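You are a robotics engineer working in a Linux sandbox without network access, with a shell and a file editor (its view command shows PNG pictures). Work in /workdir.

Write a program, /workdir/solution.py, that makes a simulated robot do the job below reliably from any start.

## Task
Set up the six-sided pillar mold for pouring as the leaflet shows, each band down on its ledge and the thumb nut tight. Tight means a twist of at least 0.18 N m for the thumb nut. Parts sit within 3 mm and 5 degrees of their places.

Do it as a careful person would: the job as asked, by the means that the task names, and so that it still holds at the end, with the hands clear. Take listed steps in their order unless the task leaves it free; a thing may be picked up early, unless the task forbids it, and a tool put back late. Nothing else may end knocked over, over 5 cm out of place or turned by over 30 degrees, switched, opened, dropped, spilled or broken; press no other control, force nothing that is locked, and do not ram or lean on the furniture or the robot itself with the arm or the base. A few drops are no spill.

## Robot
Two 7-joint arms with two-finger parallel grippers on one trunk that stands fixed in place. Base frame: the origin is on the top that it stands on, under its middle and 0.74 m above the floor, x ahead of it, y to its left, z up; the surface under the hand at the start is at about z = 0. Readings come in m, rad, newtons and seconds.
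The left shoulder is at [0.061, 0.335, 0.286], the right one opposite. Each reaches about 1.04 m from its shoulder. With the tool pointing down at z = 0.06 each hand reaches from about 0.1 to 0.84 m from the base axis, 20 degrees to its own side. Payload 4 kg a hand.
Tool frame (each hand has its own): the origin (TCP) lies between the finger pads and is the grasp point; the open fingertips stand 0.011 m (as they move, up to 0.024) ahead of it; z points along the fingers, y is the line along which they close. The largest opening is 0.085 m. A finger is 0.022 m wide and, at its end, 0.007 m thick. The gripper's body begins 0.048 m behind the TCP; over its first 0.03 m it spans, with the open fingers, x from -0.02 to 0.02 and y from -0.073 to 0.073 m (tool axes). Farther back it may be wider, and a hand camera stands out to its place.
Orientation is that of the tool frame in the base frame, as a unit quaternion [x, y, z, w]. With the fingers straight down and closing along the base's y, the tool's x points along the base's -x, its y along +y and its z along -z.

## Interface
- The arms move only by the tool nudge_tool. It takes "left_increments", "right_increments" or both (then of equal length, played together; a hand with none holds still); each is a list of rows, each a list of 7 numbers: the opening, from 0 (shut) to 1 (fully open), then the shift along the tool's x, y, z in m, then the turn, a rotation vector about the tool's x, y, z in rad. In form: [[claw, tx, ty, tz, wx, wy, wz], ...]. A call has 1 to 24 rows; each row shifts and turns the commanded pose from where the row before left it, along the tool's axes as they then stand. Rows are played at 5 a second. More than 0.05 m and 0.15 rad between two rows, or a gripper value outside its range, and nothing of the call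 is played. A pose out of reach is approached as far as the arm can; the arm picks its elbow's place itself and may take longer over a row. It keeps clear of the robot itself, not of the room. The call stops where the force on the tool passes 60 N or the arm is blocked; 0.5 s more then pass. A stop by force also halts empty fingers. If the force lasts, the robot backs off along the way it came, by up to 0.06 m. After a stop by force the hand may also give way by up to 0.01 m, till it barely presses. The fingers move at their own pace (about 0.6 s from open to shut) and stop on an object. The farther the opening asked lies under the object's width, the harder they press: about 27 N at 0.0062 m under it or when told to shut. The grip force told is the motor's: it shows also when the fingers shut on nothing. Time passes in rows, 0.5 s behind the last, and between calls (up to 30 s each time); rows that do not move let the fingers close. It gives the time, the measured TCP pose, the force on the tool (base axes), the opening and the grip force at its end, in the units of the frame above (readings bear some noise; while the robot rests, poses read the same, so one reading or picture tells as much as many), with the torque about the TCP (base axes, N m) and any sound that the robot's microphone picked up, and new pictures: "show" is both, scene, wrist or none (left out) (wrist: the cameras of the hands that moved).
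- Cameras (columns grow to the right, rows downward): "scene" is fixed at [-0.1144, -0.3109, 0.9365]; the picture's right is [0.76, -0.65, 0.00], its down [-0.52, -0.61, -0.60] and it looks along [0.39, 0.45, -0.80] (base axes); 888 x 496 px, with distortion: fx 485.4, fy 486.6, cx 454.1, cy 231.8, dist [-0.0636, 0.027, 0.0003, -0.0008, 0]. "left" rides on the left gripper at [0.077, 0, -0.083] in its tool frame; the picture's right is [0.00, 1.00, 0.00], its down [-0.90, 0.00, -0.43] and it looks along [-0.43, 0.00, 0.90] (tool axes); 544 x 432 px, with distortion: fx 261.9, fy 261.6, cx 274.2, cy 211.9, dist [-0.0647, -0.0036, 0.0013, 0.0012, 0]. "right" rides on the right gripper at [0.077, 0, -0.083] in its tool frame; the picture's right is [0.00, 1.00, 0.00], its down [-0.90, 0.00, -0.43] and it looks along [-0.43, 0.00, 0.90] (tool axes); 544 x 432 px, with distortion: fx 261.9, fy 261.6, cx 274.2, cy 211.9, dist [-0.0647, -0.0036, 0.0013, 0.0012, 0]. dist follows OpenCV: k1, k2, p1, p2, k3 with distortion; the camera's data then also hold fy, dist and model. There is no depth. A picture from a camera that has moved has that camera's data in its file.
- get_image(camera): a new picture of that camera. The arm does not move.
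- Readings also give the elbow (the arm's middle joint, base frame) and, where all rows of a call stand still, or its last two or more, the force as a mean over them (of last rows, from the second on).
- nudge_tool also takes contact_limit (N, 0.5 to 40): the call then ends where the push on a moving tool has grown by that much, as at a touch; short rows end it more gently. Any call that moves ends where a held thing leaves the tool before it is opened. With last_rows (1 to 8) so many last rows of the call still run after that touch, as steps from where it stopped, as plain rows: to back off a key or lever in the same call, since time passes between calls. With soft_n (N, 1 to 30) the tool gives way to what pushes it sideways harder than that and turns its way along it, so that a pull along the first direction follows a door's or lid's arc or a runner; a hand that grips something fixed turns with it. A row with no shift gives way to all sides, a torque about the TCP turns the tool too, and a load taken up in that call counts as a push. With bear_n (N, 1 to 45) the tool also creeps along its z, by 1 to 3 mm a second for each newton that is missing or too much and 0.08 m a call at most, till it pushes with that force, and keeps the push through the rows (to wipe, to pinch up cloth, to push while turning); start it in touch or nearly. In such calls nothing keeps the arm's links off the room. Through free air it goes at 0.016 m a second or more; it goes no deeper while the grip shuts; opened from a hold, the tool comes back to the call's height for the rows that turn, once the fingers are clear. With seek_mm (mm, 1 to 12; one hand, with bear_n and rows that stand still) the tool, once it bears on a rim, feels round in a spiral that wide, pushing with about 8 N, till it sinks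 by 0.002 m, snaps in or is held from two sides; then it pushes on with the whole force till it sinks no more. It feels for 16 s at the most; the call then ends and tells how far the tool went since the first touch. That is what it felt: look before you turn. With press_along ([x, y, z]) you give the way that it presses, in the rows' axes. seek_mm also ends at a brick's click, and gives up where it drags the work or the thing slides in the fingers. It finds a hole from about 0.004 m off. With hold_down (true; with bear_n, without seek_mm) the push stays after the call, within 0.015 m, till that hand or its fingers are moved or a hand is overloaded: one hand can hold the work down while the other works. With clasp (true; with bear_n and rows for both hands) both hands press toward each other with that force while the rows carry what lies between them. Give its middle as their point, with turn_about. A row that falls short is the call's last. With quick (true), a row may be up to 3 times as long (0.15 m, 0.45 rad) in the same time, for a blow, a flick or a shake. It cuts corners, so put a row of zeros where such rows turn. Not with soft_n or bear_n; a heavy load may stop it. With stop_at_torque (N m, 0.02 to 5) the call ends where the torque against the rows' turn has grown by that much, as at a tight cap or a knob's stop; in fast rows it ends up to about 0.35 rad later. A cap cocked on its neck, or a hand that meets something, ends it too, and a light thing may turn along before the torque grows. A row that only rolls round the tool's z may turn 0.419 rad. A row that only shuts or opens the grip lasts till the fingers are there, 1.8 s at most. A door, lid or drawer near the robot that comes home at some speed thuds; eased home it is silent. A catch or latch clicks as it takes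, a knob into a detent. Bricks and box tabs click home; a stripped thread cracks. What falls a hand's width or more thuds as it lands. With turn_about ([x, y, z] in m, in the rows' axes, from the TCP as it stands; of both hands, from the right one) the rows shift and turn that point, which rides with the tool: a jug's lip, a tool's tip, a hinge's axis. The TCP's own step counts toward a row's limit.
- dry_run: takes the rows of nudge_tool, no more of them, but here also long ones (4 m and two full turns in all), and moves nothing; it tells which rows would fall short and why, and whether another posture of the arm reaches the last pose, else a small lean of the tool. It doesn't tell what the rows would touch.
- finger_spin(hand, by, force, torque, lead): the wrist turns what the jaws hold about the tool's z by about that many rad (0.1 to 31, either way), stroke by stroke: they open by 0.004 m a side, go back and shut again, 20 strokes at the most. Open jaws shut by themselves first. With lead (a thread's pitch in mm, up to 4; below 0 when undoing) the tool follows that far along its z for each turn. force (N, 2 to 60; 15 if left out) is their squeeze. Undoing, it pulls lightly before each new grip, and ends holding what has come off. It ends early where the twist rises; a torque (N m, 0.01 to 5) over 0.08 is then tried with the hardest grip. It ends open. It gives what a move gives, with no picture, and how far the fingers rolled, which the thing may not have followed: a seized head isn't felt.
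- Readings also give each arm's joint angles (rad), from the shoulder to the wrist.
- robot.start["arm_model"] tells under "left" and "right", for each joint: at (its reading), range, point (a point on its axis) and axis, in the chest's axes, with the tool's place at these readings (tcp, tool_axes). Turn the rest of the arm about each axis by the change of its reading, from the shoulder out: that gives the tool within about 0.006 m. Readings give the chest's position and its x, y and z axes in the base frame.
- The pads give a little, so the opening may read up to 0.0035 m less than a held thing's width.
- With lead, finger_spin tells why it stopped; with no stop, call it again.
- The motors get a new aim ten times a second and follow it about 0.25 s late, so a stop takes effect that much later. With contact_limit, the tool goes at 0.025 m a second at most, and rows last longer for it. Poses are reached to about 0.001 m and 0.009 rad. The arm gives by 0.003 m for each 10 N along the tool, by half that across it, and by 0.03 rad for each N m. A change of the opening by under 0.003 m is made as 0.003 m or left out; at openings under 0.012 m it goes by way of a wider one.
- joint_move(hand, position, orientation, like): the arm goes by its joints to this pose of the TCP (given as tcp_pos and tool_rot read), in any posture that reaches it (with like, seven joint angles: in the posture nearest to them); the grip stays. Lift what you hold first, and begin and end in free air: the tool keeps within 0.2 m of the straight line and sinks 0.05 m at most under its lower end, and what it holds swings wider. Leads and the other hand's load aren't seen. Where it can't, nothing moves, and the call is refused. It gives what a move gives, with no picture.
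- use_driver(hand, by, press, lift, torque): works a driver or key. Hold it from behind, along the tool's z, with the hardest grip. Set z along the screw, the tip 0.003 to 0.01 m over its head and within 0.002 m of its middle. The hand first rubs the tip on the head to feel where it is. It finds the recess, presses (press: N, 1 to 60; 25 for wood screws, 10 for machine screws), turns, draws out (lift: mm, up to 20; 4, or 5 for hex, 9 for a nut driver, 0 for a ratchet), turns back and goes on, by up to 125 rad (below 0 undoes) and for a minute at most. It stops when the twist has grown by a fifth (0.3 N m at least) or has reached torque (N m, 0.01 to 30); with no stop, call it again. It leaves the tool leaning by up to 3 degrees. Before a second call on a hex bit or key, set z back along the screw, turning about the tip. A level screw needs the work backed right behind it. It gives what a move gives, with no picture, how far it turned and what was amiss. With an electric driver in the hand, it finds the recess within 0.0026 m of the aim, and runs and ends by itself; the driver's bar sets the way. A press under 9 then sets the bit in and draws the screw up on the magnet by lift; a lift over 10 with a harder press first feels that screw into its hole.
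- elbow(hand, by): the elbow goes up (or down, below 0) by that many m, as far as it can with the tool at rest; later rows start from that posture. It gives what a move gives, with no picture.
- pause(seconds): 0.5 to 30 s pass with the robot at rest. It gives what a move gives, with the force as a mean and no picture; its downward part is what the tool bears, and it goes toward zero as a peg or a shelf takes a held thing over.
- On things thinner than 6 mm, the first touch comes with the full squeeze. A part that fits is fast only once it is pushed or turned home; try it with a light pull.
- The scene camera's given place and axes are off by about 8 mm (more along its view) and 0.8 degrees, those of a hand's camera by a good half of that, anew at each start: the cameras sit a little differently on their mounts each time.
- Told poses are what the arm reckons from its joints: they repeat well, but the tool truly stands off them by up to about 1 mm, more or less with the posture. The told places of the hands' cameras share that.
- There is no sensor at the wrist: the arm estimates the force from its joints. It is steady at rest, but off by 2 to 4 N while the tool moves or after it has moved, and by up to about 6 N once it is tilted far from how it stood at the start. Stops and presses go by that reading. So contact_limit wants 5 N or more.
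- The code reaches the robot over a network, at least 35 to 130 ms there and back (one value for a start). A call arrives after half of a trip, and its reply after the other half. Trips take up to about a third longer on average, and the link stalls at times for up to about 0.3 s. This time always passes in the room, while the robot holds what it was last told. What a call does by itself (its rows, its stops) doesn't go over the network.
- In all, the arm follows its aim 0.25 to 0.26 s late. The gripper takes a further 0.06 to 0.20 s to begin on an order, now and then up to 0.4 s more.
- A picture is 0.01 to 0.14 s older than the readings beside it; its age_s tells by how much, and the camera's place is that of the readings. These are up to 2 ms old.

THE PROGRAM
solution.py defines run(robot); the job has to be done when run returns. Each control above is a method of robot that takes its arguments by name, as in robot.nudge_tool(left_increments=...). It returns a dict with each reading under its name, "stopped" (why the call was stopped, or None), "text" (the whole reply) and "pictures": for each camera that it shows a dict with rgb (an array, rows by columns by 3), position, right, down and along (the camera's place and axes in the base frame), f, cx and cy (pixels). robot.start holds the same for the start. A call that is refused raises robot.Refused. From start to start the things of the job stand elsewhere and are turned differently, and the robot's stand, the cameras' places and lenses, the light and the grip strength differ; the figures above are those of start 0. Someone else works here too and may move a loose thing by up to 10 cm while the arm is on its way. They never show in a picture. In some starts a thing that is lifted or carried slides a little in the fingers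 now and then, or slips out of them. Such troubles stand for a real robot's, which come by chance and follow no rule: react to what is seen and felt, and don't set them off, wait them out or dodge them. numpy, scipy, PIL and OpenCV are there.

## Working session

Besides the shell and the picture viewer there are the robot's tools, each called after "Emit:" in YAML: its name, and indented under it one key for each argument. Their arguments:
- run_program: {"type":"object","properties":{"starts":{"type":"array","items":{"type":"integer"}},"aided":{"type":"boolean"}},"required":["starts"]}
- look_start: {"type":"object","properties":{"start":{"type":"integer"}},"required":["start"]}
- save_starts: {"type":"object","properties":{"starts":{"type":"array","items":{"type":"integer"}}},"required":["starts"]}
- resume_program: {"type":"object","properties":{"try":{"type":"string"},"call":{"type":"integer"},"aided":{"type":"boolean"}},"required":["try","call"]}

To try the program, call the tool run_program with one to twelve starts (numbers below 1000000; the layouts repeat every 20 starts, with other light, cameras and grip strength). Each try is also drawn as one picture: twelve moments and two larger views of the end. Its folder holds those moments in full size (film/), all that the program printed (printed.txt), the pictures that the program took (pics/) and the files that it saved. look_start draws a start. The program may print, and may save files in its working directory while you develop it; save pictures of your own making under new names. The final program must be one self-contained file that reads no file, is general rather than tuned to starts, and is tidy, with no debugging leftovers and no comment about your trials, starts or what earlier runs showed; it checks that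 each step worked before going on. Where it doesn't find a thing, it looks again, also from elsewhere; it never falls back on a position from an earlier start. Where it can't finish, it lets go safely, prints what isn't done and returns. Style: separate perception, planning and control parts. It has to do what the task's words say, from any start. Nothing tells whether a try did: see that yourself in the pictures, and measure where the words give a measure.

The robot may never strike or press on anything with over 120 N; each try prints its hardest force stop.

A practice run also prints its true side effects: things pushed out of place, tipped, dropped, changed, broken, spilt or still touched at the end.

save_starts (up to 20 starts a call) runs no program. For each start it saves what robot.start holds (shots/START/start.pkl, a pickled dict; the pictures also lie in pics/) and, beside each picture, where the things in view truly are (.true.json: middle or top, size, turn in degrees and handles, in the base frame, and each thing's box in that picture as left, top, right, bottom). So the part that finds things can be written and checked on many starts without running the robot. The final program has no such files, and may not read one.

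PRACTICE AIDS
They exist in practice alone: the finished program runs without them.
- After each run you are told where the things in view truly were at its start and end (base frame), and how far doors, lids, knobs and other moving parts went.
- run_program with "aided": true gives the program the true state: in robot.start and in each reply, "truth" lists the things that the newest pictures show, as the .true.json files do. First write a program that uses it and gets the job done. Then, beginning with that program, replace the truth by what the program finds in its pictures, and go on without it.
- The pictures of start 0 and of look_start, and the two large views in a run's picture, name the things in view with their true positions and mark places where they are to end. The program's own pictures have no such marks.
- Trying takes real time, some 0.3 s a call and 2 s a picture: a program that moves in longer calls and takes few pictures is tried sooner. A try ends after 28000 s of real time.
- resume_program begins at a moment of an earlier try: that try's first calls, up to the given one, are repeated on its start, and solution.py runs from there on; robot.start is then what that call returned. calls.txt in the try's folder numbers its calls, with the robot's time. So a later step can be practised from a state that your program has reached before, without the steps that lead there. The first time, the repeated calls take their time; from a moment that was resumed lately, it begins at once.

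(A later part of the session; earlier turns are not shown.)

```bash
cd /workdir; cat src/35_scene.py
```

```text
def nearby(point, radius):
    return point[:2] - radius, point[:2] + radius


def within(point, area):
    return np.all((area[0] < point[:2]) & (point[:2] < area[1]))


def tries_for(kind):
    """How many places have to be tried for a kind: a half shows little from above."""
    return 16 if kind is HALF else 6


class Scene:
    """What is known of the table: the leaflet, the foot, the parts built into it and the loose ones."""

    TABLE = ((-0.08, -0.62), (0.96, 0.62))

    def __init__(self):
        self.mounts = {"left": Mount(), "right": Mount()}
        self.calibrated = False
        self.leaflet = self.foot = None
        self.foot_yaw = 0.0
        self.built = []     # their poses are in the foot's frame
        self.loose = []

    @property
    def mold(self):
        return [self.foot] + [Thing(part.kind, self.foot.T @ part.T) for part in self.built] if self.foot else []

    @property
    def screens(self):
        return [self.leaflet] if self.leaflet else []

    @property
    def things(self):
        return self.screens + self.mold + self.loose

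    @property
    def pin_tip(self):
        """In the foot's frame."""
        return apply(self.built[0].T, (0, 0, 0.128))

    def loose_of(self, kind):
        return [thing for thing in self.loose if thing.kind is kind]

    @contextmanager
    def supposing(self, gone, added):
        """For a while, some loose parts are taken to be gone and others to be there."""
        loose, self.loose = self.loose, [thing for thing in self.loose if thing not in gone] + added
        try:
            yield
        finally:
            self.loose = loose

    def others(self, thing):
        """Whatever is near enough to hide some of a thing."""
        return [other for other in self.things if other is not thing
                and (other is self.leaflet or norm(other.middle - thing.middle) < 0.17)]

    def fit(self, pictures, thing, span):
        """Fits a thing on the table to the pictures, moving it by up to span (mm). Returns its sightings."""
        others = self.others(thing)
        size = norm(np.ptp(thing.kind.solid.triangles, axis=(0, 1))[:2])
        freedom = Freedom(thing, (span, span, 0, 0, 0, 10), shift(*thing.middle))
        step = max(1.0, span / 6)
        counts = (round(span / step),) * 2 + (0, 0, 0, 4)
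        freedom.sweep(sight(pictures, thing, others), (step, step, 0, 0, 0, step * 2 * MM / size / DEG), counts)
        sightings = sight(pictures, thing, others)
        refine(sightings, [freedom])
        return sightings

    def likeness(self, pictures, thing):
        """How well the colour at a thing's place fits it, from 0 to 1."""
        others = self.others(thing)
        tints = [tint for tint in (picture.tint(thing, others) for picture in pictures) if tint is not None]
        if not tints:
            return 0.0
        leeway = 0.08 + 0.45 * norm(thing.kind.tints[0][:2])
        off = (np.median(tints, axis=0) - thing.kind.tints) / (leeway, leeway, 0.7)
        return 1 / (1 + (norm(off).min() / 1.3) ** 4)

    def weigh(self, pictures, thing, span):
        """Fits a thing, and tells how well its outline and its colour show: enough from 1 on."""
        sightings = self.fit(pictures, thing, span)
        return agreement(sightings) / thing.clarity * self.likeness([s.picture for s in sightings], thing)

    def overlaps(self, thing):
        points = apply(thing.T, thing.kind.solid.sample(0.01)[0])
        return any(norm((other.middle - thing.middle)[:2]) < 0.026
                   or any(np.mean(block.distance(points) < -3 * MM) > 0.1 for block in other.blocks)
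                   for other in self.others(thing))

    def best_of(self, pictures, kind, places, span=4.0, least=1.0):
        """The thing at the place where the pictures show it best, or None."""
        def rated(poses):
            things = [thing for thing in (Thing(kind, T) for T in poses) if not self.overlaps(thing)]
            return [(-self.weigh(pictures, thing, span) * (not self.overlaps(thing)), thing) for thing in things]

        options = sorted(rated(places), key=cost_of)
        options += rated(thing.T @ turn(yaw) for _, thing in options[:2] for yaw in kind.mistakes)
        return min(options + [(-least, None)], key=cost_of)[1]

    def find_leaflet(self, pictures):
        places = TopView(pictures, self.TABLE, 0.008).places_of_leaflet(3)
        self.leaflet = self.best_of(pictures, LEAFLET, places, 24)

    def forget_foot(self):
        if self.foot:
            self.foot_yaw, self.foot = yaw_of(self.foot.T), None

    def find_foot(self, pictures):
        """Finds the foot anew; what is built into it keeps about the turn that it had."""
        self.forget_foot()
        for T in TopView(pictures, self.TABLE, 0.005, self.screens).places_of(FOOT, np.eye(4), 3):
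            clearest = sorted(pictures, key=lambda picture: -Sighting(picture, Thing(FOOT, T)).weights.sum())
            for picture in clearest[:4]:
                self.foot = self.foot or self.best_of([picture], FOOT, [T], 12)
        if self.foot:
            self.foot.T = self.foot.T @ turn(SIXTH * round((self.foot_yaw - yaw_of(self.foot.T)) / SIXTH))

    def calibrate(self, pictures):
        """Finds how the cameras sit on the hands, from how the foot and the parts show in many pictures."""
        usable = []
        for picture in pictures:
            seen = Thing(FOOT, self.foot.T)
            sightings = sight([picture], seen, self.screens)
            Freedom(seen, np.ones(6)).sweep(sightings, (1.5, 1.5, 0, 0, 0, 2), (13, 13, 0, 0, 0, 1))
            if agreement(sightings) > FOOT.clarity:
                picture.T = shift(*self.foot.T[:3, 3] - seen.T[:3, 3]) @ picture.T
                usable.append(picture)
        self.adjust(usable, [self.foot], (3, 3, 2.5, 2))
        self.adjust(usable, [self.foot])
        self.calibrated = True

    def adjust(self, pictures, things, radii=(2, 1.5, 1.5)):
        """Fits things, the cameras' mounts and the pictures' poses all together."""
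        freedoms = [Freedom(thing, (20, 20, 0, 0, 0, 10)) for thing in things] + [wobble(p) for p in pictures]
        freedoms += [Freedom(mount, (4, 4, 6, 0.5, 0.5, 0.5), CAMERA_MOUNT, CAMERA_MOUNT)
                     for mount in self.mounts.values()]
        refine([s for thing in things for s in sight(pictures, thing, self.others(thing))], freedoms, radii)

    def find_standing(self, pictures, kinds):
        """Adds a loose part of each kind that stands upright on the table, the clearest kinds first."""
        view = TopView(pictures, self.TABLE, 0.002, self.screens)
        for kind in sorted(kinds, key=lambda kind: -kind.clarity):
            thing = self.best_of(pictures, kind, view.places_of(kind, np.eye(4), tries_for(kind)))
            self.loose += [thing] if thing else []

    def lean(self, pictures, thing):
        """Fits a part that may lean on something in any way. Returns its sightings."""
        others, random = self.others(thing), np.random.default_rng(0)
        for width, scale in ((3.0, 1.0), (3.0, 0.8), (2.0, 0.6), (1.2, 0.3), (0.6, 0.15)):
            sightings = sight([picture.blurred(width) for picture in pictures], thing, others)
            for pivot in [*apply(thing.T, random.choice(thing.kind.solid.corners, 2)), thing.middle]:
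                freedom = Freedom(thing, scale * np.array([4, 4, 4, 9, 9, 6]), shift(*pivot))
                freedom.climb(sightings, random.normal(size=(250, 6)) * random.uniform(0.1, 1, (250, 6)))
        if thing.kind.reversible and thing.T[2, 2] < 0:
            thing.T = thing.T @ pose(2 * thing.kind.solid.middle, (np.pi, 0, 0))
        sightings = sight(pictures, thing, others)
        refine(sightings, [Freedom(thing, (2, 2, 2, 3, 3, 3), shift(*thing.middle))])
        return sightings

    def places_of_fallen(self, pictures, kind, area):
        """Where a fallen part may have come to rest: on the table, on the foot, or on the mold's axis."""
        view = TopView(pictures, area, max(0.002, kind.solid.size / 45), self.screens)
        places = [T for rest in kind.rests for T in view.places_of(kind, rest, 3)]
        if within(self.foot.middle, area):
            places += [T for height in (0.013, 0.028) for T in view.places_of(kind, shift(z=height), 2)]
            places += [self.foot.T @ shift(z=height) for height in np.arange(0.017, kind.entry + 0.003, 0.0125)]
        return places

    def find_fallen(self, pictures, kind, area):
        """What may be a part of this kind that stands, lies or leans in any way, the likeliest first."""
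        pictures = [picture.without(self.things) for picture in pictures]

        def rated(T, leaning=False):
            thing = Thing(kind, T)
            sightings = self.lean(pictures, thing) if leaning else self.fit(pictures, thing, 4)
            likeness = self.likeness(pictures, thing)
            blur = 0.1 + np.mean([picture.unexplained(thing, self.others(thing)) for picture in pictures])
            return -evidence(sightings) * likeness / blur / (1 + 0.15 * leaning), thing, agreement(sightings) * likeness

        options = sorted(map(rated, self.places_of_fallen(pictures, kind, area)), key=cost_of)
        options += [rated(shift(*thing.middle) @ turn(np.pi) @ shift(*-thing.middle) @ thing.T)
                    for _, thing, _ in options[:2]]
        options += [rated(options[0][1].T @ turn(yaw)) for yaw in kind.mistakes if options]
        options += [rated(thing.T, leaning=True) for _, thing, _ in sorted(options, key=cost_of)[:6]]
        found = []
        self.dbg = list({round(lean_of(t.T) / DEG / 12): '%d:%d/%.2f/%.2f' % (lean_of(t.T) / DEG, -a, c, np.mean([p.unexplained(t, self.others(t)) or 1 for p in pictures])) for a, t, c in sorted(options, key=cost_of)[:14][::-1]}.values())
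        self.dbg.sort(key=lambda x: -int(x.split(':')[1].split('/')[0]))
        for _, thing, merit in sorted(options, key=cost_of):
            if merit > FAINT and all(norm(thing.middle - other.middle) > 0.05 for other in found):
                found.append(thing)
        return found

    def drop_strays(self, pictures, area):
        """Takes the loose parts in an area that no longer show at their places off the list."""
        self.loose = [thing for thing in self.loose
                      if not within(thing.middle, area) or self.still_there(pictures, thing, 1.0)]

    def track(self, pictures, thing):
        """Updates the pose of a thing whose outline still shows at its place. Returns whether it does."""
        before = thing.T
        options = [(-1.15 * thing.clarity, before)]
        for yaw in (0.0, *thing.kind.mistakes):
            thing.T = before @ turn(yaw)
            merit = agreement(self.fit(pictures, thing, 6))
            options.append((-merit + 0.05 * bool(yaw), thing.T))
        thing.T = min(options, key=cost_of)[1]
        return thing.T is not before

    def still_there(self, pictures, thing, margin):
        """Whether a thing's outline shows at its place, by a margin over the least that would do."""
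        before = thing.T
        merit = agreement(self.fit(pictures, thing, 3))
        thing.T = before
        return merit >= margin * thing.clarity

    def look_for(self, pictures, thing):
        """Updates the pose of a loose part that shows at its place, or clearly near it. Returns whether it does."""
        if not self.still_there(pictures, thing, 1.5):
            with self.supposing([thing], []):
                bare = [picture.without(self.things) for picture in pictures]
                view = TopView(bare, nearby(thing.middle, 0.16), 0.002, self.screens)
                rest = shift(*-(thing.middle if quarter_turns(thing.T) else thing.T[:3, 3])[:2]) @ thing.T
                moved = self.best_of(bare, thing.kind, view.places_of(thing.kind, rest, tries_for(thing.kind)),
                                     least=1.25)
            if moved:
                thing.T = moved.T
                return True
        return self.track(pictures, thing)

    def check_round(self, picture, thing):
        """Follows the loose parts near a thing that are no longer where they were."""
        for other in self.loose:
            if other is not thing and norm(other.middle - thing.middle) < 0.25:
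                if not self.still_there([picture], other, 1.0):
                    self.look_for([picture], other)

    def track_load(self, picture, load):
        """Updates how a part sits between the fingers, if it still shows there."""
        before, pivot = load.T, shift(z=fingertip(load.hold.width) - PAD_DEPTH)
        refine(sight([picture], load), [Freedom(load, (2, 0.5, 1, 0.7, 4, 1.5), pivot)])
        for _ in range(3):
            steady, merit = load.T, agreement(sight([picture], load))
            freedom = Freedom(load, np.ones(6), pivot)
            freedom.sweep(sight([picture], load), (1, 0, 1.5, 0, 1.5, 0), (6, 0, 8, 0, 12, 0))
            freedom.sweep(sight([picture], load), (0.3, 0.3, 0.5, 0, 0.4, 0), (2, 2, 2, 0, 2, 0))
            refine(sight([picture], load), [Freedom(load, (4, 0.5, 6, 0.7, 6, 3), pivot)], (2.5,) * 3 + (1.5,) * 4)
            if agreement(sight([picture], load)) < merit + 0.045 + 0.005 * gap(steady, load.T)[1] / DEG:
                load.T = steady
                break
        if agreement(sight([picture], load)) < 0.8 * load.kind.clarity:
            load.T = before
        return load.T is not before

    def find_on_mold(self, pictures, kind, seat):
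        """A part on the mold's axis, at its seat or above it, as the pictures show it best; or None."""
        self.track(pictures, self.foot)
        others, best, best_merit = self.others(self.foot) + [self.foot], None, FAINT
        for rise in np.arange(0, kind.entry - kind.seat + 0.005, 0.008):
            part = Thing(kind, self.foot.T @ shift(z=rise) @ seat)
            freedom = Freedom(part, (1, 1, 5, 2, 2, 4), shift(*part.T[:3, 3]))
            freedom.sweep(sight(pictures, part, others), (0, 0, 1, 0, 0, 3), (0, 0, 4, 0, 0, 2))
            refine(sight(pictures, part, others), [freedom])
            merit = agreement(sight(pictures, part, others))
            if merit > best_merit:
                best, best_merit = part, merit
        return best
```

```bash
cd /workdir; cat src/40_planning.py
```

```text
# ======================================================================================
# Planning
# ======================================================================================

HEADROOM = 0.155    # whatever travels sideways stays this high, above all loose parts
STRADDLE = 0.0125   # an opening that passes the pin


class Arm:
    """The reach of one arm, taken as a shoulder, a raised elbow and a wrist."""

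    NEAREST, FARTHEST = 0.255, 0.720
    MOST_TWIST, MOST_BEND = 2.6, 1.9
    EASY_JOINTS = np.array([0.0, -0.25, 0.0, 1.9, 0.0, 1.5, 0.0])    # elbow up, fingers down

    def __init__(self, start, side):
        self.model = model = start["arm_model"][side]
        self.chest = placed(start["chest position"], start["chest axes"])
        points = np.array(model["point"])
        self.side = side
        self.outward = 1.0 if side == "left" else -1.0
        self.shoulder = apply(self.chest, points[1])
        self.upper, self.fore = norm(points[3] - points[1]), norm(points[5] - points[3])
        self.hand = norm(model["tcp"] - points[5])
        self.pedestal = post(0.058, self.shoulder[2] + 0.06, 0.0, *self.shoulder[:2])
        self.rest = tool_pose((0.35, 0.51 * self.outward, 0.42), 0.5 * self.outward)

    def tool_at(self, joints):
        T = self.chest
        for point, axis, change in zip(self.model["point"], self.model["axis"], joints - self.model["at"]):
            T = T @ shift(*point) @ pose(rotvec=change * np.array(axis)) @ inverse(shift(*point))
        return T @ placed(self.model["tcp"], self.model["tool_axes"])

    def way_to_ease(self, joints):
        """Postures that bring the elbow up, and the tool poses that then swing the wrist through straight."""
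        bent, over = (np.array([*self.EASY_JOINTS[:4], joints[4] / 2, bend, joints[6] / 2])
                      for bend in (np.copysign(0.7, joints[5]), 0.7))
        swing = [*np.linspace(bent, over, 16), *np.linspace(over, self.EASY_JOINTS, 24)[1:]]
        return np.linspace(joints, bent, 4)[1:], [self.tool_at(posture) for posture in swing]

    def wrist(self, T):
        return T[..., :3, 3] - self.hand * T[..., :3, 2]

    def elbow(self, T):
        span = self.wrist(T) - self.shoulder
        length, ahead = norm(span)[..., None], unit(span)
        along = (self.upper ** 2 - self.fore ** 2 + length ** 2) / (2 * length)
        rise = np.sqrt(np.maximum(self.upper ** 2 - along ** 2, 0))
        return self.shoulder + along * ahead + rise * unit(UP - ahead * ahead[..., 2:])

    def bearing(self, T):
        span = self.wrist(T) - self.shoulder
        return np.arctan2(span[..., 1], span[..., 0])

    def strain(self, T, with_twist=True):
        """Near 0 for an easy pose, over 1 for one that is out of reach."""
        span, y, z = self.wrist(T) - self.shoulder, T[..., :3, 1], T[..., :3, 2]
        forearm, across = unit(self.wrist(T) - self.elbow(T)), unit(np.cross(span, UP))
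        sideways, straightness = dot(across, z), dot(forearm, z)
        untwisted = across - (sideways / (1 + straightness))[..., None] * (forearm + z)
        twist = np.arctan2(dot(np.cross(untwisted, y), z), dot(untwisted, y))
        stretch = (2 * norm(span) - self.NEAREST - self.FARTHEST) / (self.FARTHEST - self.NEAREST)
        return np.max([np.abs(stretch), np.arccos(np.clip(straightness, -1, 1)) / self.MOST_BEND,
                       with_twist * (np.abs(twist) + 1.5 * np.abs(sideways)) / self.MOST_TWIST], axis=0)

    def eased(self, T, elbow_ahead=False):
        """The pose moved level, to or from the shoulder, until it is well in reach."""
        span = self.wrist(T) - self.shoulder
        least = max((self.NEAREST + 0.01) ** 2 - span[2] ** 2,
                    elbow_ahead * (self.fore ** 2 - (span[2] - self.upper) ** 2), 0.01)
        most = max((self.FARTHEST - 0.015) ** 2 - span[2] ** 2, least)
        radius = norm(span[:2])
        return shift(*span[:2] * (np.clip(radius, least ** 0.5, most ** 0.5) / radius - 1)) @ T

    def balls(self, poses):
        """Balls along the forearm and the upper arm's far half, for each pose."""
        elbow, wrist = self.elbow(poses), self.wrist(poses)
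        centres = [elbow + t * (wrist - elbow) for t in np.linspace(0, 1, 6)]
        centres += [elbow + t * (self.shoulder - elbow) for t in (0.17, 0.33, 0.5)]
        return np.stack(centres, 1), np.full(len(centres), 0.062)

    def blocks(self, T, elbow):
        """This arm as an obstacle to the other."""
        return [self.pedestal, rod(self.shoulder, elbow, 0.06), rod(elbow, self.wrist(T), 0.06),
                rod(self.wrist(T), T[:3, 3], 0.06), Block(T, 0.07, 0.035, 0.045, -0.2, 0.0)]


def clearance(centres, radii, blocks):
    """The least gap between balls and blocks, for each pose."""
    gaps = [np.min(block.distance(centres) - radii, axis=-1) for block in blocks]
    return np.min(gaps, axis=0) if gaps else np.full(len(centres), np.inf)


def hand_clearance(arm, poses, opening, blocks, load=None):
    """The least gap of the arm, its hand and its load to the blocks, for each pose."""
    poses = np.reshape(poses, (-1, 4, 4))
    pads, rest = hand_balls(round(opening, 3))
    balls = np.concatenate([pads, rest])
    if load:
        points = apply(load.T, load.kind.solid.sample(0.015)[0])
        balls = np.concatenate([balls, np.pad(points, ((0, 0), (0, 1)))])
    return np.min([clearance(apply(poses, balls[:, :3]), balls[:, 3], blocks + [arm.pedestal]),
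                   clearance(*arm.balls(poses), blocks),
                   np.min(apply(poses, rest[:, :3])[..., 2] - rest[:, 3], axis=-1)], axis=0)


def lowest_point(T, opening, load=None):
    balls = np.concatenate(hand_balls(round(opening, 3)))
    low = np.min(apply(T, balls[:, :3])[:, 2] - balls[:, 3])
    return min(low, apply(T @ load.T, load.kind.solid.triangles)[..., 2].min()) if load else low


def plan_route(arm, start, twist, goal, opening, blocks, load=None):
    """Poses that lead up from the start, across and down to the goal, or None.

    The hand turns the way round that its wrist allows: twist is how far it is turned now.
    """
    angles, last = tool_angles(start), tool_angles(goal)
    twist += wrap(angles[0] - arm.bearing(start) - twist)
    last[0] = angles[0] + wrap(arm.bearing(goal) - arm.bearing(start)) + wrap(last[0] - arm.bearing(goal)) - twist
    rises = [HEADROOM - lowest_point(T, opening, load) + T[2, 3] for T in (start, goal)]
    at_ends = hand_clearance(arm, [start, goal], opening, blocks, load).min()
    detours = [[]] + [[(x, y * arm.outward)] for x, y in ((0.33, 0.10), (0.27, 0.0), (0.45, 0.15), (0.36, 0.30))]
    best, best_gap = None, 0.0
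    for detour, elbow_ahead, more in itertools.product(detours, (True, False), (0.0, 0.05, 0.10, 0.16, 0.22)):
        heights = [max(T[2, 3], max(rises) + more) for T in (start, goal)]
        corners = np.array([(*start[:2, 3], heights[0]), *[(*xy, max(heights)) for xy in detour],
                            (*goal[:2, 3], heights[1])])
        lengths = np.concatenate([[0], np.cumsum(norm(np.diff(corners, axis=0)) + 1e-6)])
        count = int(max(lengths[-1] / 0.035, np.abs(last - angles).sum() / 0.13)) + 2
        across = [arm.eased(tool_pose([np.interp(t * lengths[-1], lengths, c) for c in corners.T],
                                      *(angles + t * (last - angles))), elbow_ahead)
                  for t in np.linspace(0, 1, count)]
        route = [T for A, B in zip([start] + across, across + [goal]) if max(gap(A, B)) > 1e-4 for T in line(A, B)]
        if not route:
            return [goal]
        if arm.strain(np.array(route), False).max() > max(1.0, arm.strain(start, False)) + 0.01:
            continue
        gaps = hand_clearance(arm, route, opening, blocks, load)
        room = np.minimum(*[at_ends + 0.3 * norm(np.array(route)[:, :3, 3] - T[:3, 3]) for T in (start, goal)])
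        if np.all(gaps >= np.minimum(0.03, room - 0.002)):
            return route
        if gaps.min() > best_gap:
            best, best_gap = route, gaps.min()
    return best


def survey_poses(arm, round_number):
    """Poses high over the table from which the hand's camera sees its half of the work; others each round."""
    places = [(0.36, 0.38, 90), (0.56, 0.34, 90), (0.56, 0.10, 60), (0.40, 0.14, 20), (0.21, 0.06, 0),
              (0.36, 0.20, -100), (0.55, 0.02, -110)]
    dx, dy, turned = ((0, 0, 0), (-0.04, 0.06, -25), (0.03, 0.03, 20), (-0.02, -0.04, 10))[round_number % 4]
    poses = [tool_pose((x + dx, (y + dy) * arm.outward, 0.35), (yaw + turned) * arm.outward * DEG)
             for x, y, yaw in places]
    return [T for T in map(arm.eased, poses) if hand_clearance(arm, T, OPEN, MAST)[0] > 0.02]


def raised(T, height):
    return shift(z=height) @ T


def drawn_out(T, opening, height):
    """The tool pose moved up, in the plane of its pads, until the whole hand is over a height."""
    way = UP - T[:3, 1] * T[2, 1]
    return shift(*way / way[2] * max(0.0, height - lowest_point(T, opening))) @ T


def tool_at_rest(load, spot):
    """The tool pose that sets a held part on the table, or as near to it as the fingertips allow."""
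    T = spot @ inverse(load.T)
    return raised(T, max(0.0, 0.001 - lowest_point(T, load.hold.width)))


@dataclass(eq=False)
class Grasp:
    """A way to take a thing: which arm, how the thing will sit in the tool, how wide to open."""

    arm: Arm
    load: Thing
    opening: float

    @property
    def thing(self):
        return self.load.origin

    @property
    def pick(self):
        return self.thing.T @ inverse(self.load.T)

    @property
    def near(self):
        """The pose from which the open fingers come down."""
        return drawn_out(self.pick, self.opening, self.thing.top + 0.015)

    @property
    def overlook(self):
        """A pose over all parts from which the camera sees the thing and what is round it."""
        yaw, tilt, _ = tool_angles(self.pick)
        T = tool_pose(self.pick[:3, 3], yaw, np.clip(tilt, -25 * DEG, 25 * DEG))
        return self.arm.eased(raised(T, max(HEADROOM, self.thing.top + 0.03) + 0.01 - lowest_point(T, OPEN)))


def awkwardness(T):
    """The cost of a tool pose that leans, or whose fingers close along a slant."""
    lean = lean_of(T @ FINGERS_DOWN)
    return 4 * lean + 2 * lean ** 2 + 4 * abs(T[2, 1])


class Planner:
    """Chooses grasps, seats, resting spots and viewpoints that the arms reach freely."""

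    TILTS = np.array([0, 8, -8, 16, -16, 24, -24, 36, -36, 46, -46, -58]) * DEG
    MOST_SLANT = 0.55       # of the line along which the fingers close
    MOST_HOVER = 0.008      # of a part that is let go because the fingertips have reached the table
    TURNING = 20.0          # the cost of each quarter turn that a part still needs

    def __init__(self, arms, scene):
        self.arms, self.scene = arms, scene
        self.shunned = []   # tool poses that did not work out

    def obstacles(self, arm, things=None):
        other, = [each for each in self.arms if each is not arm]
        unseen = [] if self.scene.leaflet else [Block(np.eye(4), 2.0, 2.0, 0.0, 0.0, 0.29)]
        things = self.scene.things if things is None else things
        return (MAST + unseen + other.blocks(other.rest, other.elbow(other.rest))
                + [block for thing in things for block in thing.blocks])

    def effort(self, arm, poses):
        """The cost of standing at these poses; infinite if one is out of reach."""
        strain = arm.strain(np.array(poses)).max()
        shunned = sum(each is arm and np.all(np.less(gap(T, poses[0]), (0.03, 0.1))) for each, T in self.shunned)
        return np.inf if strain > 1 else strain ** 6 + awkwardness(poses[0]) + 3 * shunned

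    def crowding(self, arm, poses, opening, blocks, load=None):
        """The cost of passing close to things; infinite if it is too close."""
        room = hand_clearance(arm, poses, opening, blocks, load).min()
        return np.inf if room < 0.004 else 2 * max(0.0, 1 - room / 0.02) ** 2

    def seats(self, kind):
        """The poses, in the foot's frame, in which a part is at home."""
        halves = [part for part in self.scene.built if part.kind is HALF]
        if kind is HALF and halves:
            yaws = [SIXTH * round(yaw_of(halves[0].T) / SIXTH) + np.pi]
        else:
            yaws = np.arange(6) * SIXTH
        centre = self.scene.pin_tip[:2] if kind in (SEAL, CAP, NUT) else (0, 0)
        return [shift(*centre, kind.seat) @ turn(yaw) for yaw in yaws]

    def over_mold(self, kind):
        """The height of a part's underside at which it clears what is built."""
        return max(kind.entry, 0.142 if self.scene.built else 0.0) + 0.014

    def seat_for(self, arm, load):
        """(cost, seat) of the easiest way to put a held part in."""
        kind, scene, options = load.kind, self.scene, []
        for seat in self.seats(kind) if load.hold.true else []:
            poses = [scene.foot.T @ raised(seat, height - kind.seat) @ inverse(load.T)
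                     for height in np.linspace(kind.release, self.over_mold(kind), 4)]
            if lean_of(poses[0] @ FINGERS_DOWN) <= kind.most_tilt + 3 * DEG:
                options.append((self.effort(arm, poses), seat, poses))
        best, blocks = (np.inf, None), [block for part in scene.mold for block in part.blocks]
        for cost, seat, poses in sorted(options, key=cost_of):
            if cost < best[0] and hand_clearance(arm, poses, load.hold.width, blocks).min() > 0:
                others = [thing for thing in scene.screens + scene.loose if thing is not load.origin]
                cost += self.crowding(arm, poses, load.hold.let_go_opening, self.obstacles(arm, others))
                best = min(best, (cost, seat), key=cost_of)
        return best

    def grasps(self, thing):
        """(cost, grasp) for each way in which an arm reaches a thing, cheapest first."""
        kind, found = thing.kind, []
        for hold, side, tilt in itertools.product(kind.holds, (1, -1), self.TILTS):
            x, y, z = side * thing.T[:3, :3] @ hold.closing
            if abs(z) > self.MOST_SLANT:
                continue
            T = tool_pose(apply(thing.T, hold.point), np.arctan2(x, -y), tilt, -np.arcsin(z))
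            deep = T @ shift(z=PAD_DEPTH - fingertip(hold.width))
            T = drawn_out(deep, hold.width, 0.0028)
            links = hand_balls(round(hold.width + 0.012, 3))[1]
            if gap(T, deep)[0] > 0.0095 or clearance(apply(T, links[None, :, :3]), links[:, 3], thing.blocks) < 0.001:
                continue
            for arm, (margin, haste) in itertools.product(self.arms, ((0.024, 0.0), (0.012, 0.5))):
                grasp = Grasp(arm, Thing(kind, inverse(T) @ thing.T, hold, thing), min(OPEN, hold.width + margin))
                found.append((self.effort(arm, [T, grasp.near]) + haste + 100 * gap(T, deep)[0], grasp))
        return sorted((option for option in found if option[0] < np.inf), key=cost_of)

    def approach(self, grasp):
        """The cost of how closely the open hand passes other things on its way to a grasp."""
        others = [thing for thing in self.scene.things if thing is not grasp.thing]
        arm, blocks = grasp.arm, self.obstacles(grasp.arm, others)
        above = arm.eased(drawn_out(grasp.near, OPEN, HEADROOM))
        poses = line(above, grasp.near) + line(grasp.near, grasp.pick, 0.015)
        return (self.crowding(arm, poses, grasp.opening, blocks)
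                + self.crowding(arm, [grasp.overlook, above, raised(above, 0.08)], OPEN, blocks))

    def cheapest(self, things, onward, at_least=lambda load: 0.0):
        """The best grasp of one of these things, given what onward(arm, load) says the rest will cost; or None."""
        best = (np.inf, None)
        options = [(cost + at_least(grasp.load), cost, grasp) for thing in things for cost, grasp in self.grasps(thing)]
        for bound, cost, grasp in sorted(options, key=cost_of):
            if bound >= best[0]:
                break
            crowding = self.approach(grasp)
            if bound + crowding < best[0]:
                best = min(best, (cost + crowding + onward(grasp.arm, grasp.load)[0], grasp), key=cost_of)
        return best[1]

    def setting_down(self, load):
        """The least that it costs to set a held part down."""
        return min((cost for cost, _ in self.stances(load)), default=np.inf) + 0.8

    def grasp_for(self, things):
        """The best grasp of one of these things: to put it in, to turn it, or to get it out of a tight place."""
        return (self.cheapest(things, self.seat_for) or self.cheapest(things, self.spot_for, self.setting_down)
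                or self.cheapest(things, self.any_spot, self.setting_down))

    def grasp_to_free(self, things):
        """A grasp of a loose part that keeps the hands from these things, or None."""
        def distance(other):
            return min(norm(other.middle - thing.middle) for thing in things)

        gone = []
        for other in sorted((other for other in self.scene.loose if other not in things), key=distance)[:3]:
            gone.append(other)
            with self.scene.supposing(gone, []):
                freed = self.grasp_for(things)
            if freed:
                return self.cheapest([other], self.any_spot, self.setting_down)
        return None

    def grasp_to_turn(self, nut):
        """The easiest upright grasp of the nut on the mold, or None."""
        others = self.scene.screens + self.scene.loose
        upright = [grasp for _, grasp in self.grasps(Thing(NUT, shift(*nut.T[:3, 3])))
                   if lean_of(grasp.pick @ FINGERS_DOWN) < DEG]
        return next((grasp for grasp in upright
                     if self.crowding(grasp.arm, [grasp.pick], OPEN, self.obstacles(grasp.arm, others)) < np.inf), None)

    def spots(self, load):
        """Free places on the table before the robot, the roomiest first."""
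        grid = np.array(list(itertools.product(np.arange(0.2, 0.63, 0.03), np.arange(-0.36, 0.37, 0.03), [0.005])))
        blocks = self.obstacles(self.arms[0], [thing for thing in self.scene.things if thing is not load.origin])
        room = clearance(grid[:, None], 0.0, blocks)
        merit = np.minimum(room, 0.11) - 0.15 * norm(grid[:, :2] - (0.36, 0.0))
        spots = []
        for i in np.argsort(-merit):
            if room[i] > 0.06 and all(norm(grid[i, :2] - spot) > 0.05 for spot in spots):
                spots.append(grid[i, :2])
        return spots

    def stances(self, load):
        """(cost, rest) for the ways in which the hand can leave a held part on the table, cheapest first."""
        links, found = hand_balls(round(load.hold.width, 3))[1], []
        for rest in load.kind.rests:
            options = []
            for T in (rest @ twin for twin in load.kind.twins):
                tool = tool_at_rest(load, T)
                hover = gap(tool @ load.T, T)[0]
                if (abs(tool[2, 1]) < self.MOST_SLANT and tool[2, 2] < 0.1 and hover < self.MOST_HOVER
                        and np.min(apply(tool, links[:, :3])[:, 2] - links[:, 3]) > 0.006):
                    options.append((awkwardness(tool) + 300 * hover + self.TURNING * quarter_turns(T), T))
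            found += [min(options, key=cost_of)] if options else []
        return sorted(found, key=cost_of)

    def leads_on(self, thing):
        """Whether a part that was set down could next be put in, or be turned nearer to upright."""
        def onward(grasp):
            if quarter_turns(thing.T):
                return any(quarter_turns(T) < quarter_turns(thing.T) for _, T in self.stances(grasp.load))
            return self.seat_for(grasp.arm, grasp.load)[1] is not None

        return any(onward(grasp) and self.approach(grasp) < np.inf for _, grasp in self.grasps(thing))

    def placings(self, arm, load, stance):
        """(cost, pose) for the easiest ways to set a held part down so, at one free place after another."""
        blocks = self.obstacles(arm, [thing for thing in self.scene.things if thing is not load.origin])
        for spot in self.spots(load):
            options = []
            for yaw in np.arange(12) * SIXTH / 2:
                T = shift(*spot) @ turn(yaw) @ stance
                poses = [raised(tool_at_rest(load, T), height) for height in (0.0, 0.05, 0.1)]
                options.append((self.effort(arm, poses[:2]), T, poses))
            for cost, T, poses in sorted(options, key=cost_of)[:4]:
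                if cost < np.inf and hand_clearance(arm, poses[0], load.hold.width, blocks, load)[0] > 0.004:
                    cost += self.crowding(arm, poses, load.hold.let_go_opening, blocks)
                    if cost < np.inf:
                        yield cost, T

    def spot_for(self, arm, load):
        """(cost, pose) of a rest on the table from which a held part can be taken anew and brought on."""
        for _, stance in self.stances(load):
            for cost, T in itertools.islice(self.placings(arm, load, stance), 5):
                thing = Thing(load.kind, T)
                with self.scene.supposing([load.origin], [thing]):
                    if self.leads_on(thing):
                        return cost + self.TURNING * quarter_turns(T), T
        return np.inf, None

    def any_spot(self, arm, load):
        """(cost, pose) of some rest on the table for a held part."""
        return next(((cost + self.TURNING * quarter_turns(T), T) for _, stance in self.stances(load)
                     for cost, T in self.placings(arm, load, stance)), (np.inf, None))

    def views(self, arm, point, height, count, yaw_now):
        """Up to count poses from which a hand's camera sees a point from different sides."""
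        bearing, blocks, options = arm.bearing(tool_pose(point, 0.0)), self.obstacles(arm), []
        for twist in np.linspace(-2.2, 2.2, 11):
            for level, tilt in itertools.product(np.arange(height, max(height, 0.19) + 0.02, 0.04), (0.2, 0.0, -0.25)):
                T = tool_pose(point, bearing + twist, tilt) @ shift(z=-(level - point[2]) / np.cos(tilt))
                if gap(T, arm.eased(T))[0] < 0.05:
                    T = arm.eased(T)
                if arm.strain(T) < 1 and hand_clearance(arm, T, OPEN, blocks)[0] > 0.025:
                    options.append((twist, T))
                    break
        chosen, now = [], wrap(yaw_now - bearing)
        while options and len(chosen) < count:
            apart = [min([abs(twist - other) for other, _ in chosen] + [0.7 * count]) for twist, _ in options]
            chosen.append(options.pop(np.argmax(np.array(apart) - [0.1 * abs(twist - now) for twist, _ in options])))
            now = chosen[-1][0]
        return [T for _, T in chosen]

    def push_on_seal(self, tilts, heights):
        """(arm, turn of the tool) for fingertips that straddle the pin and follow it down between two heights."""
        others, options = self.scene.screens + self.scene.loose + [self.scene.foot], []
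        pin = self.scene.mold[1].blocks
        for arm, tilt, yaw in itertools.product(self.arms, tilts, np.arange(24) * SIXTH / 4):
            R = tool_pose((0, 0, 0), yaw, tilt)
            poses = [self.fingers_on_pin(R, height) for height in np.linspace(min(heights), 0.175, 6)]
            options.append((self.effort(arm, poses), arm, R, poses))
        best = (np.inf, None, None)
        for cost, arm, R, poses in sorted(options, key=cost_of):
            if cost < best[0] and hand_clearance(arm, poses, STRADDLE, pin).min() > 0.002:
                cost += self.crowding(arm, poses, STRADDLE, self.obstacles(arm, others))
                best = min(best, (cost, arm, R), key=cost_of)
        return best[1:]

    def fingers_on_pin(self, R, height):
        """The tool pose, turned as R, whose fingertips' lowest part is on the pin's axis at a height."""
        corner = (PAD_HALF_WIDTH * np.clip(-10 * R[2, 0], -1, 1), 0.0, fingertip(STRADDLE))
        axis = apply(self.scene.foot.T, (*self.scene.pin_tip[:2], height))
        return shift(*axis - apply(R, corner)) @ R
```

```bash
cd /workdir; sed -n 1,300p src/50_control.py
```

```text
# ======================================================================================
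# Control
# ======================================================================================

CLOSE_BESIDE = np.array([(0.0, 0.0)] + [(radius * np.cos(a), radius * np.sin(a))
                                        for radius in (0.001, 0.002) for a in np.array([0, 3, 1, 4, 2, 5]) * SIXTH])


class Setback(Exception):
    """A move did not work out. The job goes on from what the cameras then show."""


class Missed(Setback):
    """A hand does not get to a pose, though nothing has stopped it."""


class Hand:
    """Moves one arm and reads its sensors."""

    def __init__(self, robot, readings, arm, mount):
        self.robot, self.readings, self.arm, self.mount = robot, readings, arm, mount
        self.side = arm.side
        self.asked = OPEN   # the opening that the rows carry
        self.load = None

    def reading(self, name):
        return np.array(self.readings[f"{self.side}_{name}"])

    @property
    def pose(self):
        return pose(self.reading("tcp_pos"), Rotation.from_quat(self.reading("tool_rot")).as_rotvec())

    @property
    def opening(self):
        return float(self.reading("opening"))

    @property
    def joints(self):
        return self.reading("joint angles")

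    @property
    def twist(self):
        return -self.arm.outward * (self.joints[6] + self.joints[4] * np.cos(self.joints[5]))

    @property
    def load_height(self):
        return (self.pose @ self.load.T)[2, 3]

    def call(self, control, **arguments):
        try:
            reply = getattr(self.robot, control)(**arguments)
        except self.robot.Refused as refusal:
            raise Setback(f"{control} was refused: {refusal}")
        self.readings.update(reply)
        return reply

    def play(self, steps, **options):
        """Plays steps given in the tool's frame, up to a stop. Returns the last reply."""
        rows = [[self.asked / OPEN, *map(float, step[:3, 3]), *map(float, rotvec_of(step))] for step in steps]
        for first in range(0, len(rows), 24):
            reply = self.call("nudge_tool", **{f"{self.side}_increments": rows[first:first + 24]}, **options)
            if reply["stopped"]:
                break
        return reply

    def follow(self, poses, **options):
        """Goes through poses. Returns why it was stopped, if it was."""
        return self.play([inverse(A) @ B for A, B in zip([self.pose] + poses, poses)], **options)["stopped"]

    def travel(self, poses):
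        stopped = self.follow(poses)
        if stopped:
            raise Setback(f"the {self.side} hand was stopped: {stopped}")

    def settle(self, goal, within=0.3 * MM):
        """Goes straight to a pose close by and corrects what is left of the error."""
        for _ in range(4):
            distance, angle = gap(self.pose, goal)
            if distance + 0.08 * angle < within + 0.15 * MM:
                break
            self.travel(line(self.pose, goal, 0.025, 0.1))
        distance, angle = gap(self.pose, goal)
        if distance > within + 2 * MM or angle > 3 * DEG:
            raise Missed(f"the {self.side} hand did not get to its place")

    def feel(self, goal, force):
        """Goes straight towards a pose until something resists with a force."""
        for _ in range(4):
            before = self.pose
            stopped = self.follow(line(before, goal, 0.005, 0.05), contact_limit=force)
            if not stopped or gap(before, self.pose)[0] < 2.5 * MM or gap(self.pose, goal)[0] < 3.5 * MM:
                break

    def bear_down(self, force, circling=0.0):
        """Presses straight down with a force, and meanwhile goes round a small level circle."""
        turns = np.linspace(0, 4 * np.pi, 13)
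        path = [shift(circling * np.cos(a), circling * np.sin(a)) @ self.pose for a in turns] + [self.pose]
        self.follow(path, bear_n=force, press_along=[float(x) for x in -self.pose[2, :3]])

    def lift(self, height):
        if height > 0:
            self.follow(line(self.pose, raised(self.pose, height), 0.015))

    def grip(self, opening):
        self.asked = opening
        self.play([np.eye(4)] * 2)

    def raise_elbow(self):
        if norm(self.arm.elbow(self.pose) - self.reading("elbow")) > 0.1:
            self.call("elbow", hand=self.side, by=0.3)

    def take_posture(self, joints):
        T = self.arm.tool_at(joints)
        self.call("joint_move", hand=self.side, position=T[:3, 3].tolist(),
                  orientation=Rotation.from_matrix(T[:3, :3]).as_quat().tolist(), like=joints.tolist())

    def look(self):
        reply = self.play([np.eye(4)], show="wrist")
        return Picture(reply["pictures"][self.side], self.pose, self.mount, self.opening, self.load)

    def torque_after_roll(self, angle, **options):
        """Rolls the tool, and tells the torque about the upright at the end of that."""
        self.play([turn(angle / 2)] * 2, **options)
        return self.reading("torque")[2]


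class Crew:
    """Both hands, of which one works while the other waits out of the way, and their cameras."""

    def __init__(self, robot):
        self.scene, readings = Scene(), dict(robot.start)
        arms = [Arm(robot.start, side) for side in ("left", "right")]
        self.hands = {arm: Hand(robot, readings, arm, self.scene.mounts[arm.side]) for arm in arms}
        self.planner = Planner(arms, self.scene)
        self.hand = None
        self.surveys = 0

    @property
    def holder(self):
        return next((hand for hand in self.hands.values() if hand.load), None)

    def go(self, goal):
        """Takes the working hand to a pose by a free way."""
        hand = self.hand
        if not hand.load:
            self.untangle()
        other, = [each for each in self.hands.values() if each is not hand]
        blocks = self.planner.obstacles(hand.arm) + other.arm.blocks(other.pose, other.reading("elbow"))
        route = plan_route(hand.arm, hand.pose, hand.twist, goal, max(hand.opening, hand.asked), blocks, hand.load)
        try:
            if route is None:
                raise Missed(f"the {hand.side} hand has no free way")
            hand.travel(route)
            hand.raise_elbow()
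            hand.settle(goal, 3 * MM)
        except Setback:
            self.planner.shunned.append((hand.arm, goal))
            raise

    def back_off(self):
        """Draws the working hand straight up, clear of all parts."""
        hand = self.hand
        if hand:
            if not hand.load and hand.opening < STRADDLE:
                hand.grip(STRADDLE)
            hand.lift(HEADROOM - lowest_point(hand.pose, hand.opening, hand.load))
            if not hand.load:
                hand.asked = OPEN

    def untangle(self):
        """If the working hand's wrist has turned over, takes the arm back to an easy posture."""
        hand = self.hand
        if hand and abs(hand.joints[4]) > 2.0:
            hand.lift(0.33 - hand.pose[2, 3])
            postures, poses = hand.arm.way_to_ease(hand.joints)
            whole = [*map(hand.arm.tool_at, postures), *poses]
            if hand_clearance(hand.arm, whole, OPEN, self.planner.obstacles(hand.arm), hand.load).min() > 0.02:
                with suppress(Setback):
                    for joints in postures:
                        hand.take_posture(joints)
                    hand.travel(line(hand.pose, poses[0]) + poses[1:])

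    def park(self):
        if self.hand:
            self.go(self.hand.arm.rest)
            self.hand = None

    def use(self, arm):
        if self.hand is not self.hands[arm]:
            self.park()
        self.hand = self.hands[arm]
        return self.hand

    def get_ready(self):
        for hand in self.hands.values():
            hand.lift(0.35 - hand.pose[2, 3])
        for hand in sorted(self.hands.values(), key=lambda hand: -abs(hand.pose[1, 3])):
            self.use(hand.arm)
        self.park()

    def look_from(self, arm, poses):
        """Pictures from those of the poses that the hand gets to."""
        pictures = []
        for T in poses:
            hand = self.use(arm)
            try:
                self.go(raised(T, lowest_point(T, OPEN) - lowest_point(T, OPEN, hand.load)))
                pictures.append(hand.look())
            except Missed as setback:
                print(f"Leaving out a view: {setback}.")
        return pictures

    def look_at(self, point, height, count):
        """Pictures of a point from different sides, by the working hand or else by the other."""
        arms = sorted(self.hands, key=lambda arm: self.hands[arm] is not self.hand)
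        views = {arm: self.planner.views(arm, point, height, count, tool_angles(self.hands[arm].pose)[0])
                 for arm in arms}
        arm = max(arms, key=lambda arm: len(views[arm]))
        return self.look_from(arm, views[arm])

    def look_round(self):
        """Pictures of the whole table, each time from other places."""
        self.surveys += 1
        return [picture for arm in self.hands for picture in self.look_from(arm, survey_poses(arm, self.surveys - 1))]


class Job(Crew):
    """The steps of the leaflet, each checked before the next begins."""

    MOVES, SURVEYS = 30, 4  # allowed for each step
    TWIST_ASKED = 0.30      # N m
    TWIST_NEEDED = 0.21     # the task's 0.18 and the scatter of the mean reading
    STEADYING = 7.0         # N; pressing down keeps the foot from turning with the nut

    def __init__(self, robot):
        super().__init__(robot)
        self.placed = None      # the seat of a part that was left on the mold but is not yet checked
        self.lost_at = None     # where a part was last seen
        self.refusals = 0       # how often the held part did not go in
        self.twist = 0.0        # the last that the nut was measured to take

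    def run(self):
        try:
            self.get_ready()
            for step, kind in enumerate(ORDER):
                self.build_in(kind, step)
        except Setback as setback:
            print(f"Giving up: {setback}.")
        finally:
            self.withdraw()
        left = ORDER[len(self.scene.built):]
        print("Not done: " + ", ".join(kind.name for kind in left) if left else "The mold is set up.")

    def build_in(self, kind, step):
        surveys = self.surveys + self.SURVEYS
        for _ in range(self.MOVES):
            if self.surveys > surveys:
                break
            try:
                self.next_move(kind)
            except Setback as setback:
                print(f"Setback: {setback}.")
                self.back_off()
                self.untangle()
            if len(self.scene.built) > step:
                return
        raise Setback(f"the {kind.name} could not be built in")

    def next_move(self, kind):
        """Makes the one move that brings a step forward from the state that it is in."""
        if not self.scene.foot:
            self.survey()
        elif self.holder:
            self.deliver(kind)
        elif self.placed is not None:
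            self.inspect(kind)
        elif self.lost_at is not None:
            self.search()
        elif self.scene.loose_of(kind):
            self.take(kind)
        else:
            self.survey()

    def withdraw(self):
        """Puts down what is still held and takes the hands away."""
        for _ in range(4):
            try:
                if self.holder:
                    self.use(self.holder.arm)
                    self.set_down(None)
                return self.park()
            except Setback:
                self.back_off()

    # ---- Finding things ----

    @property
    def missing(self):
```

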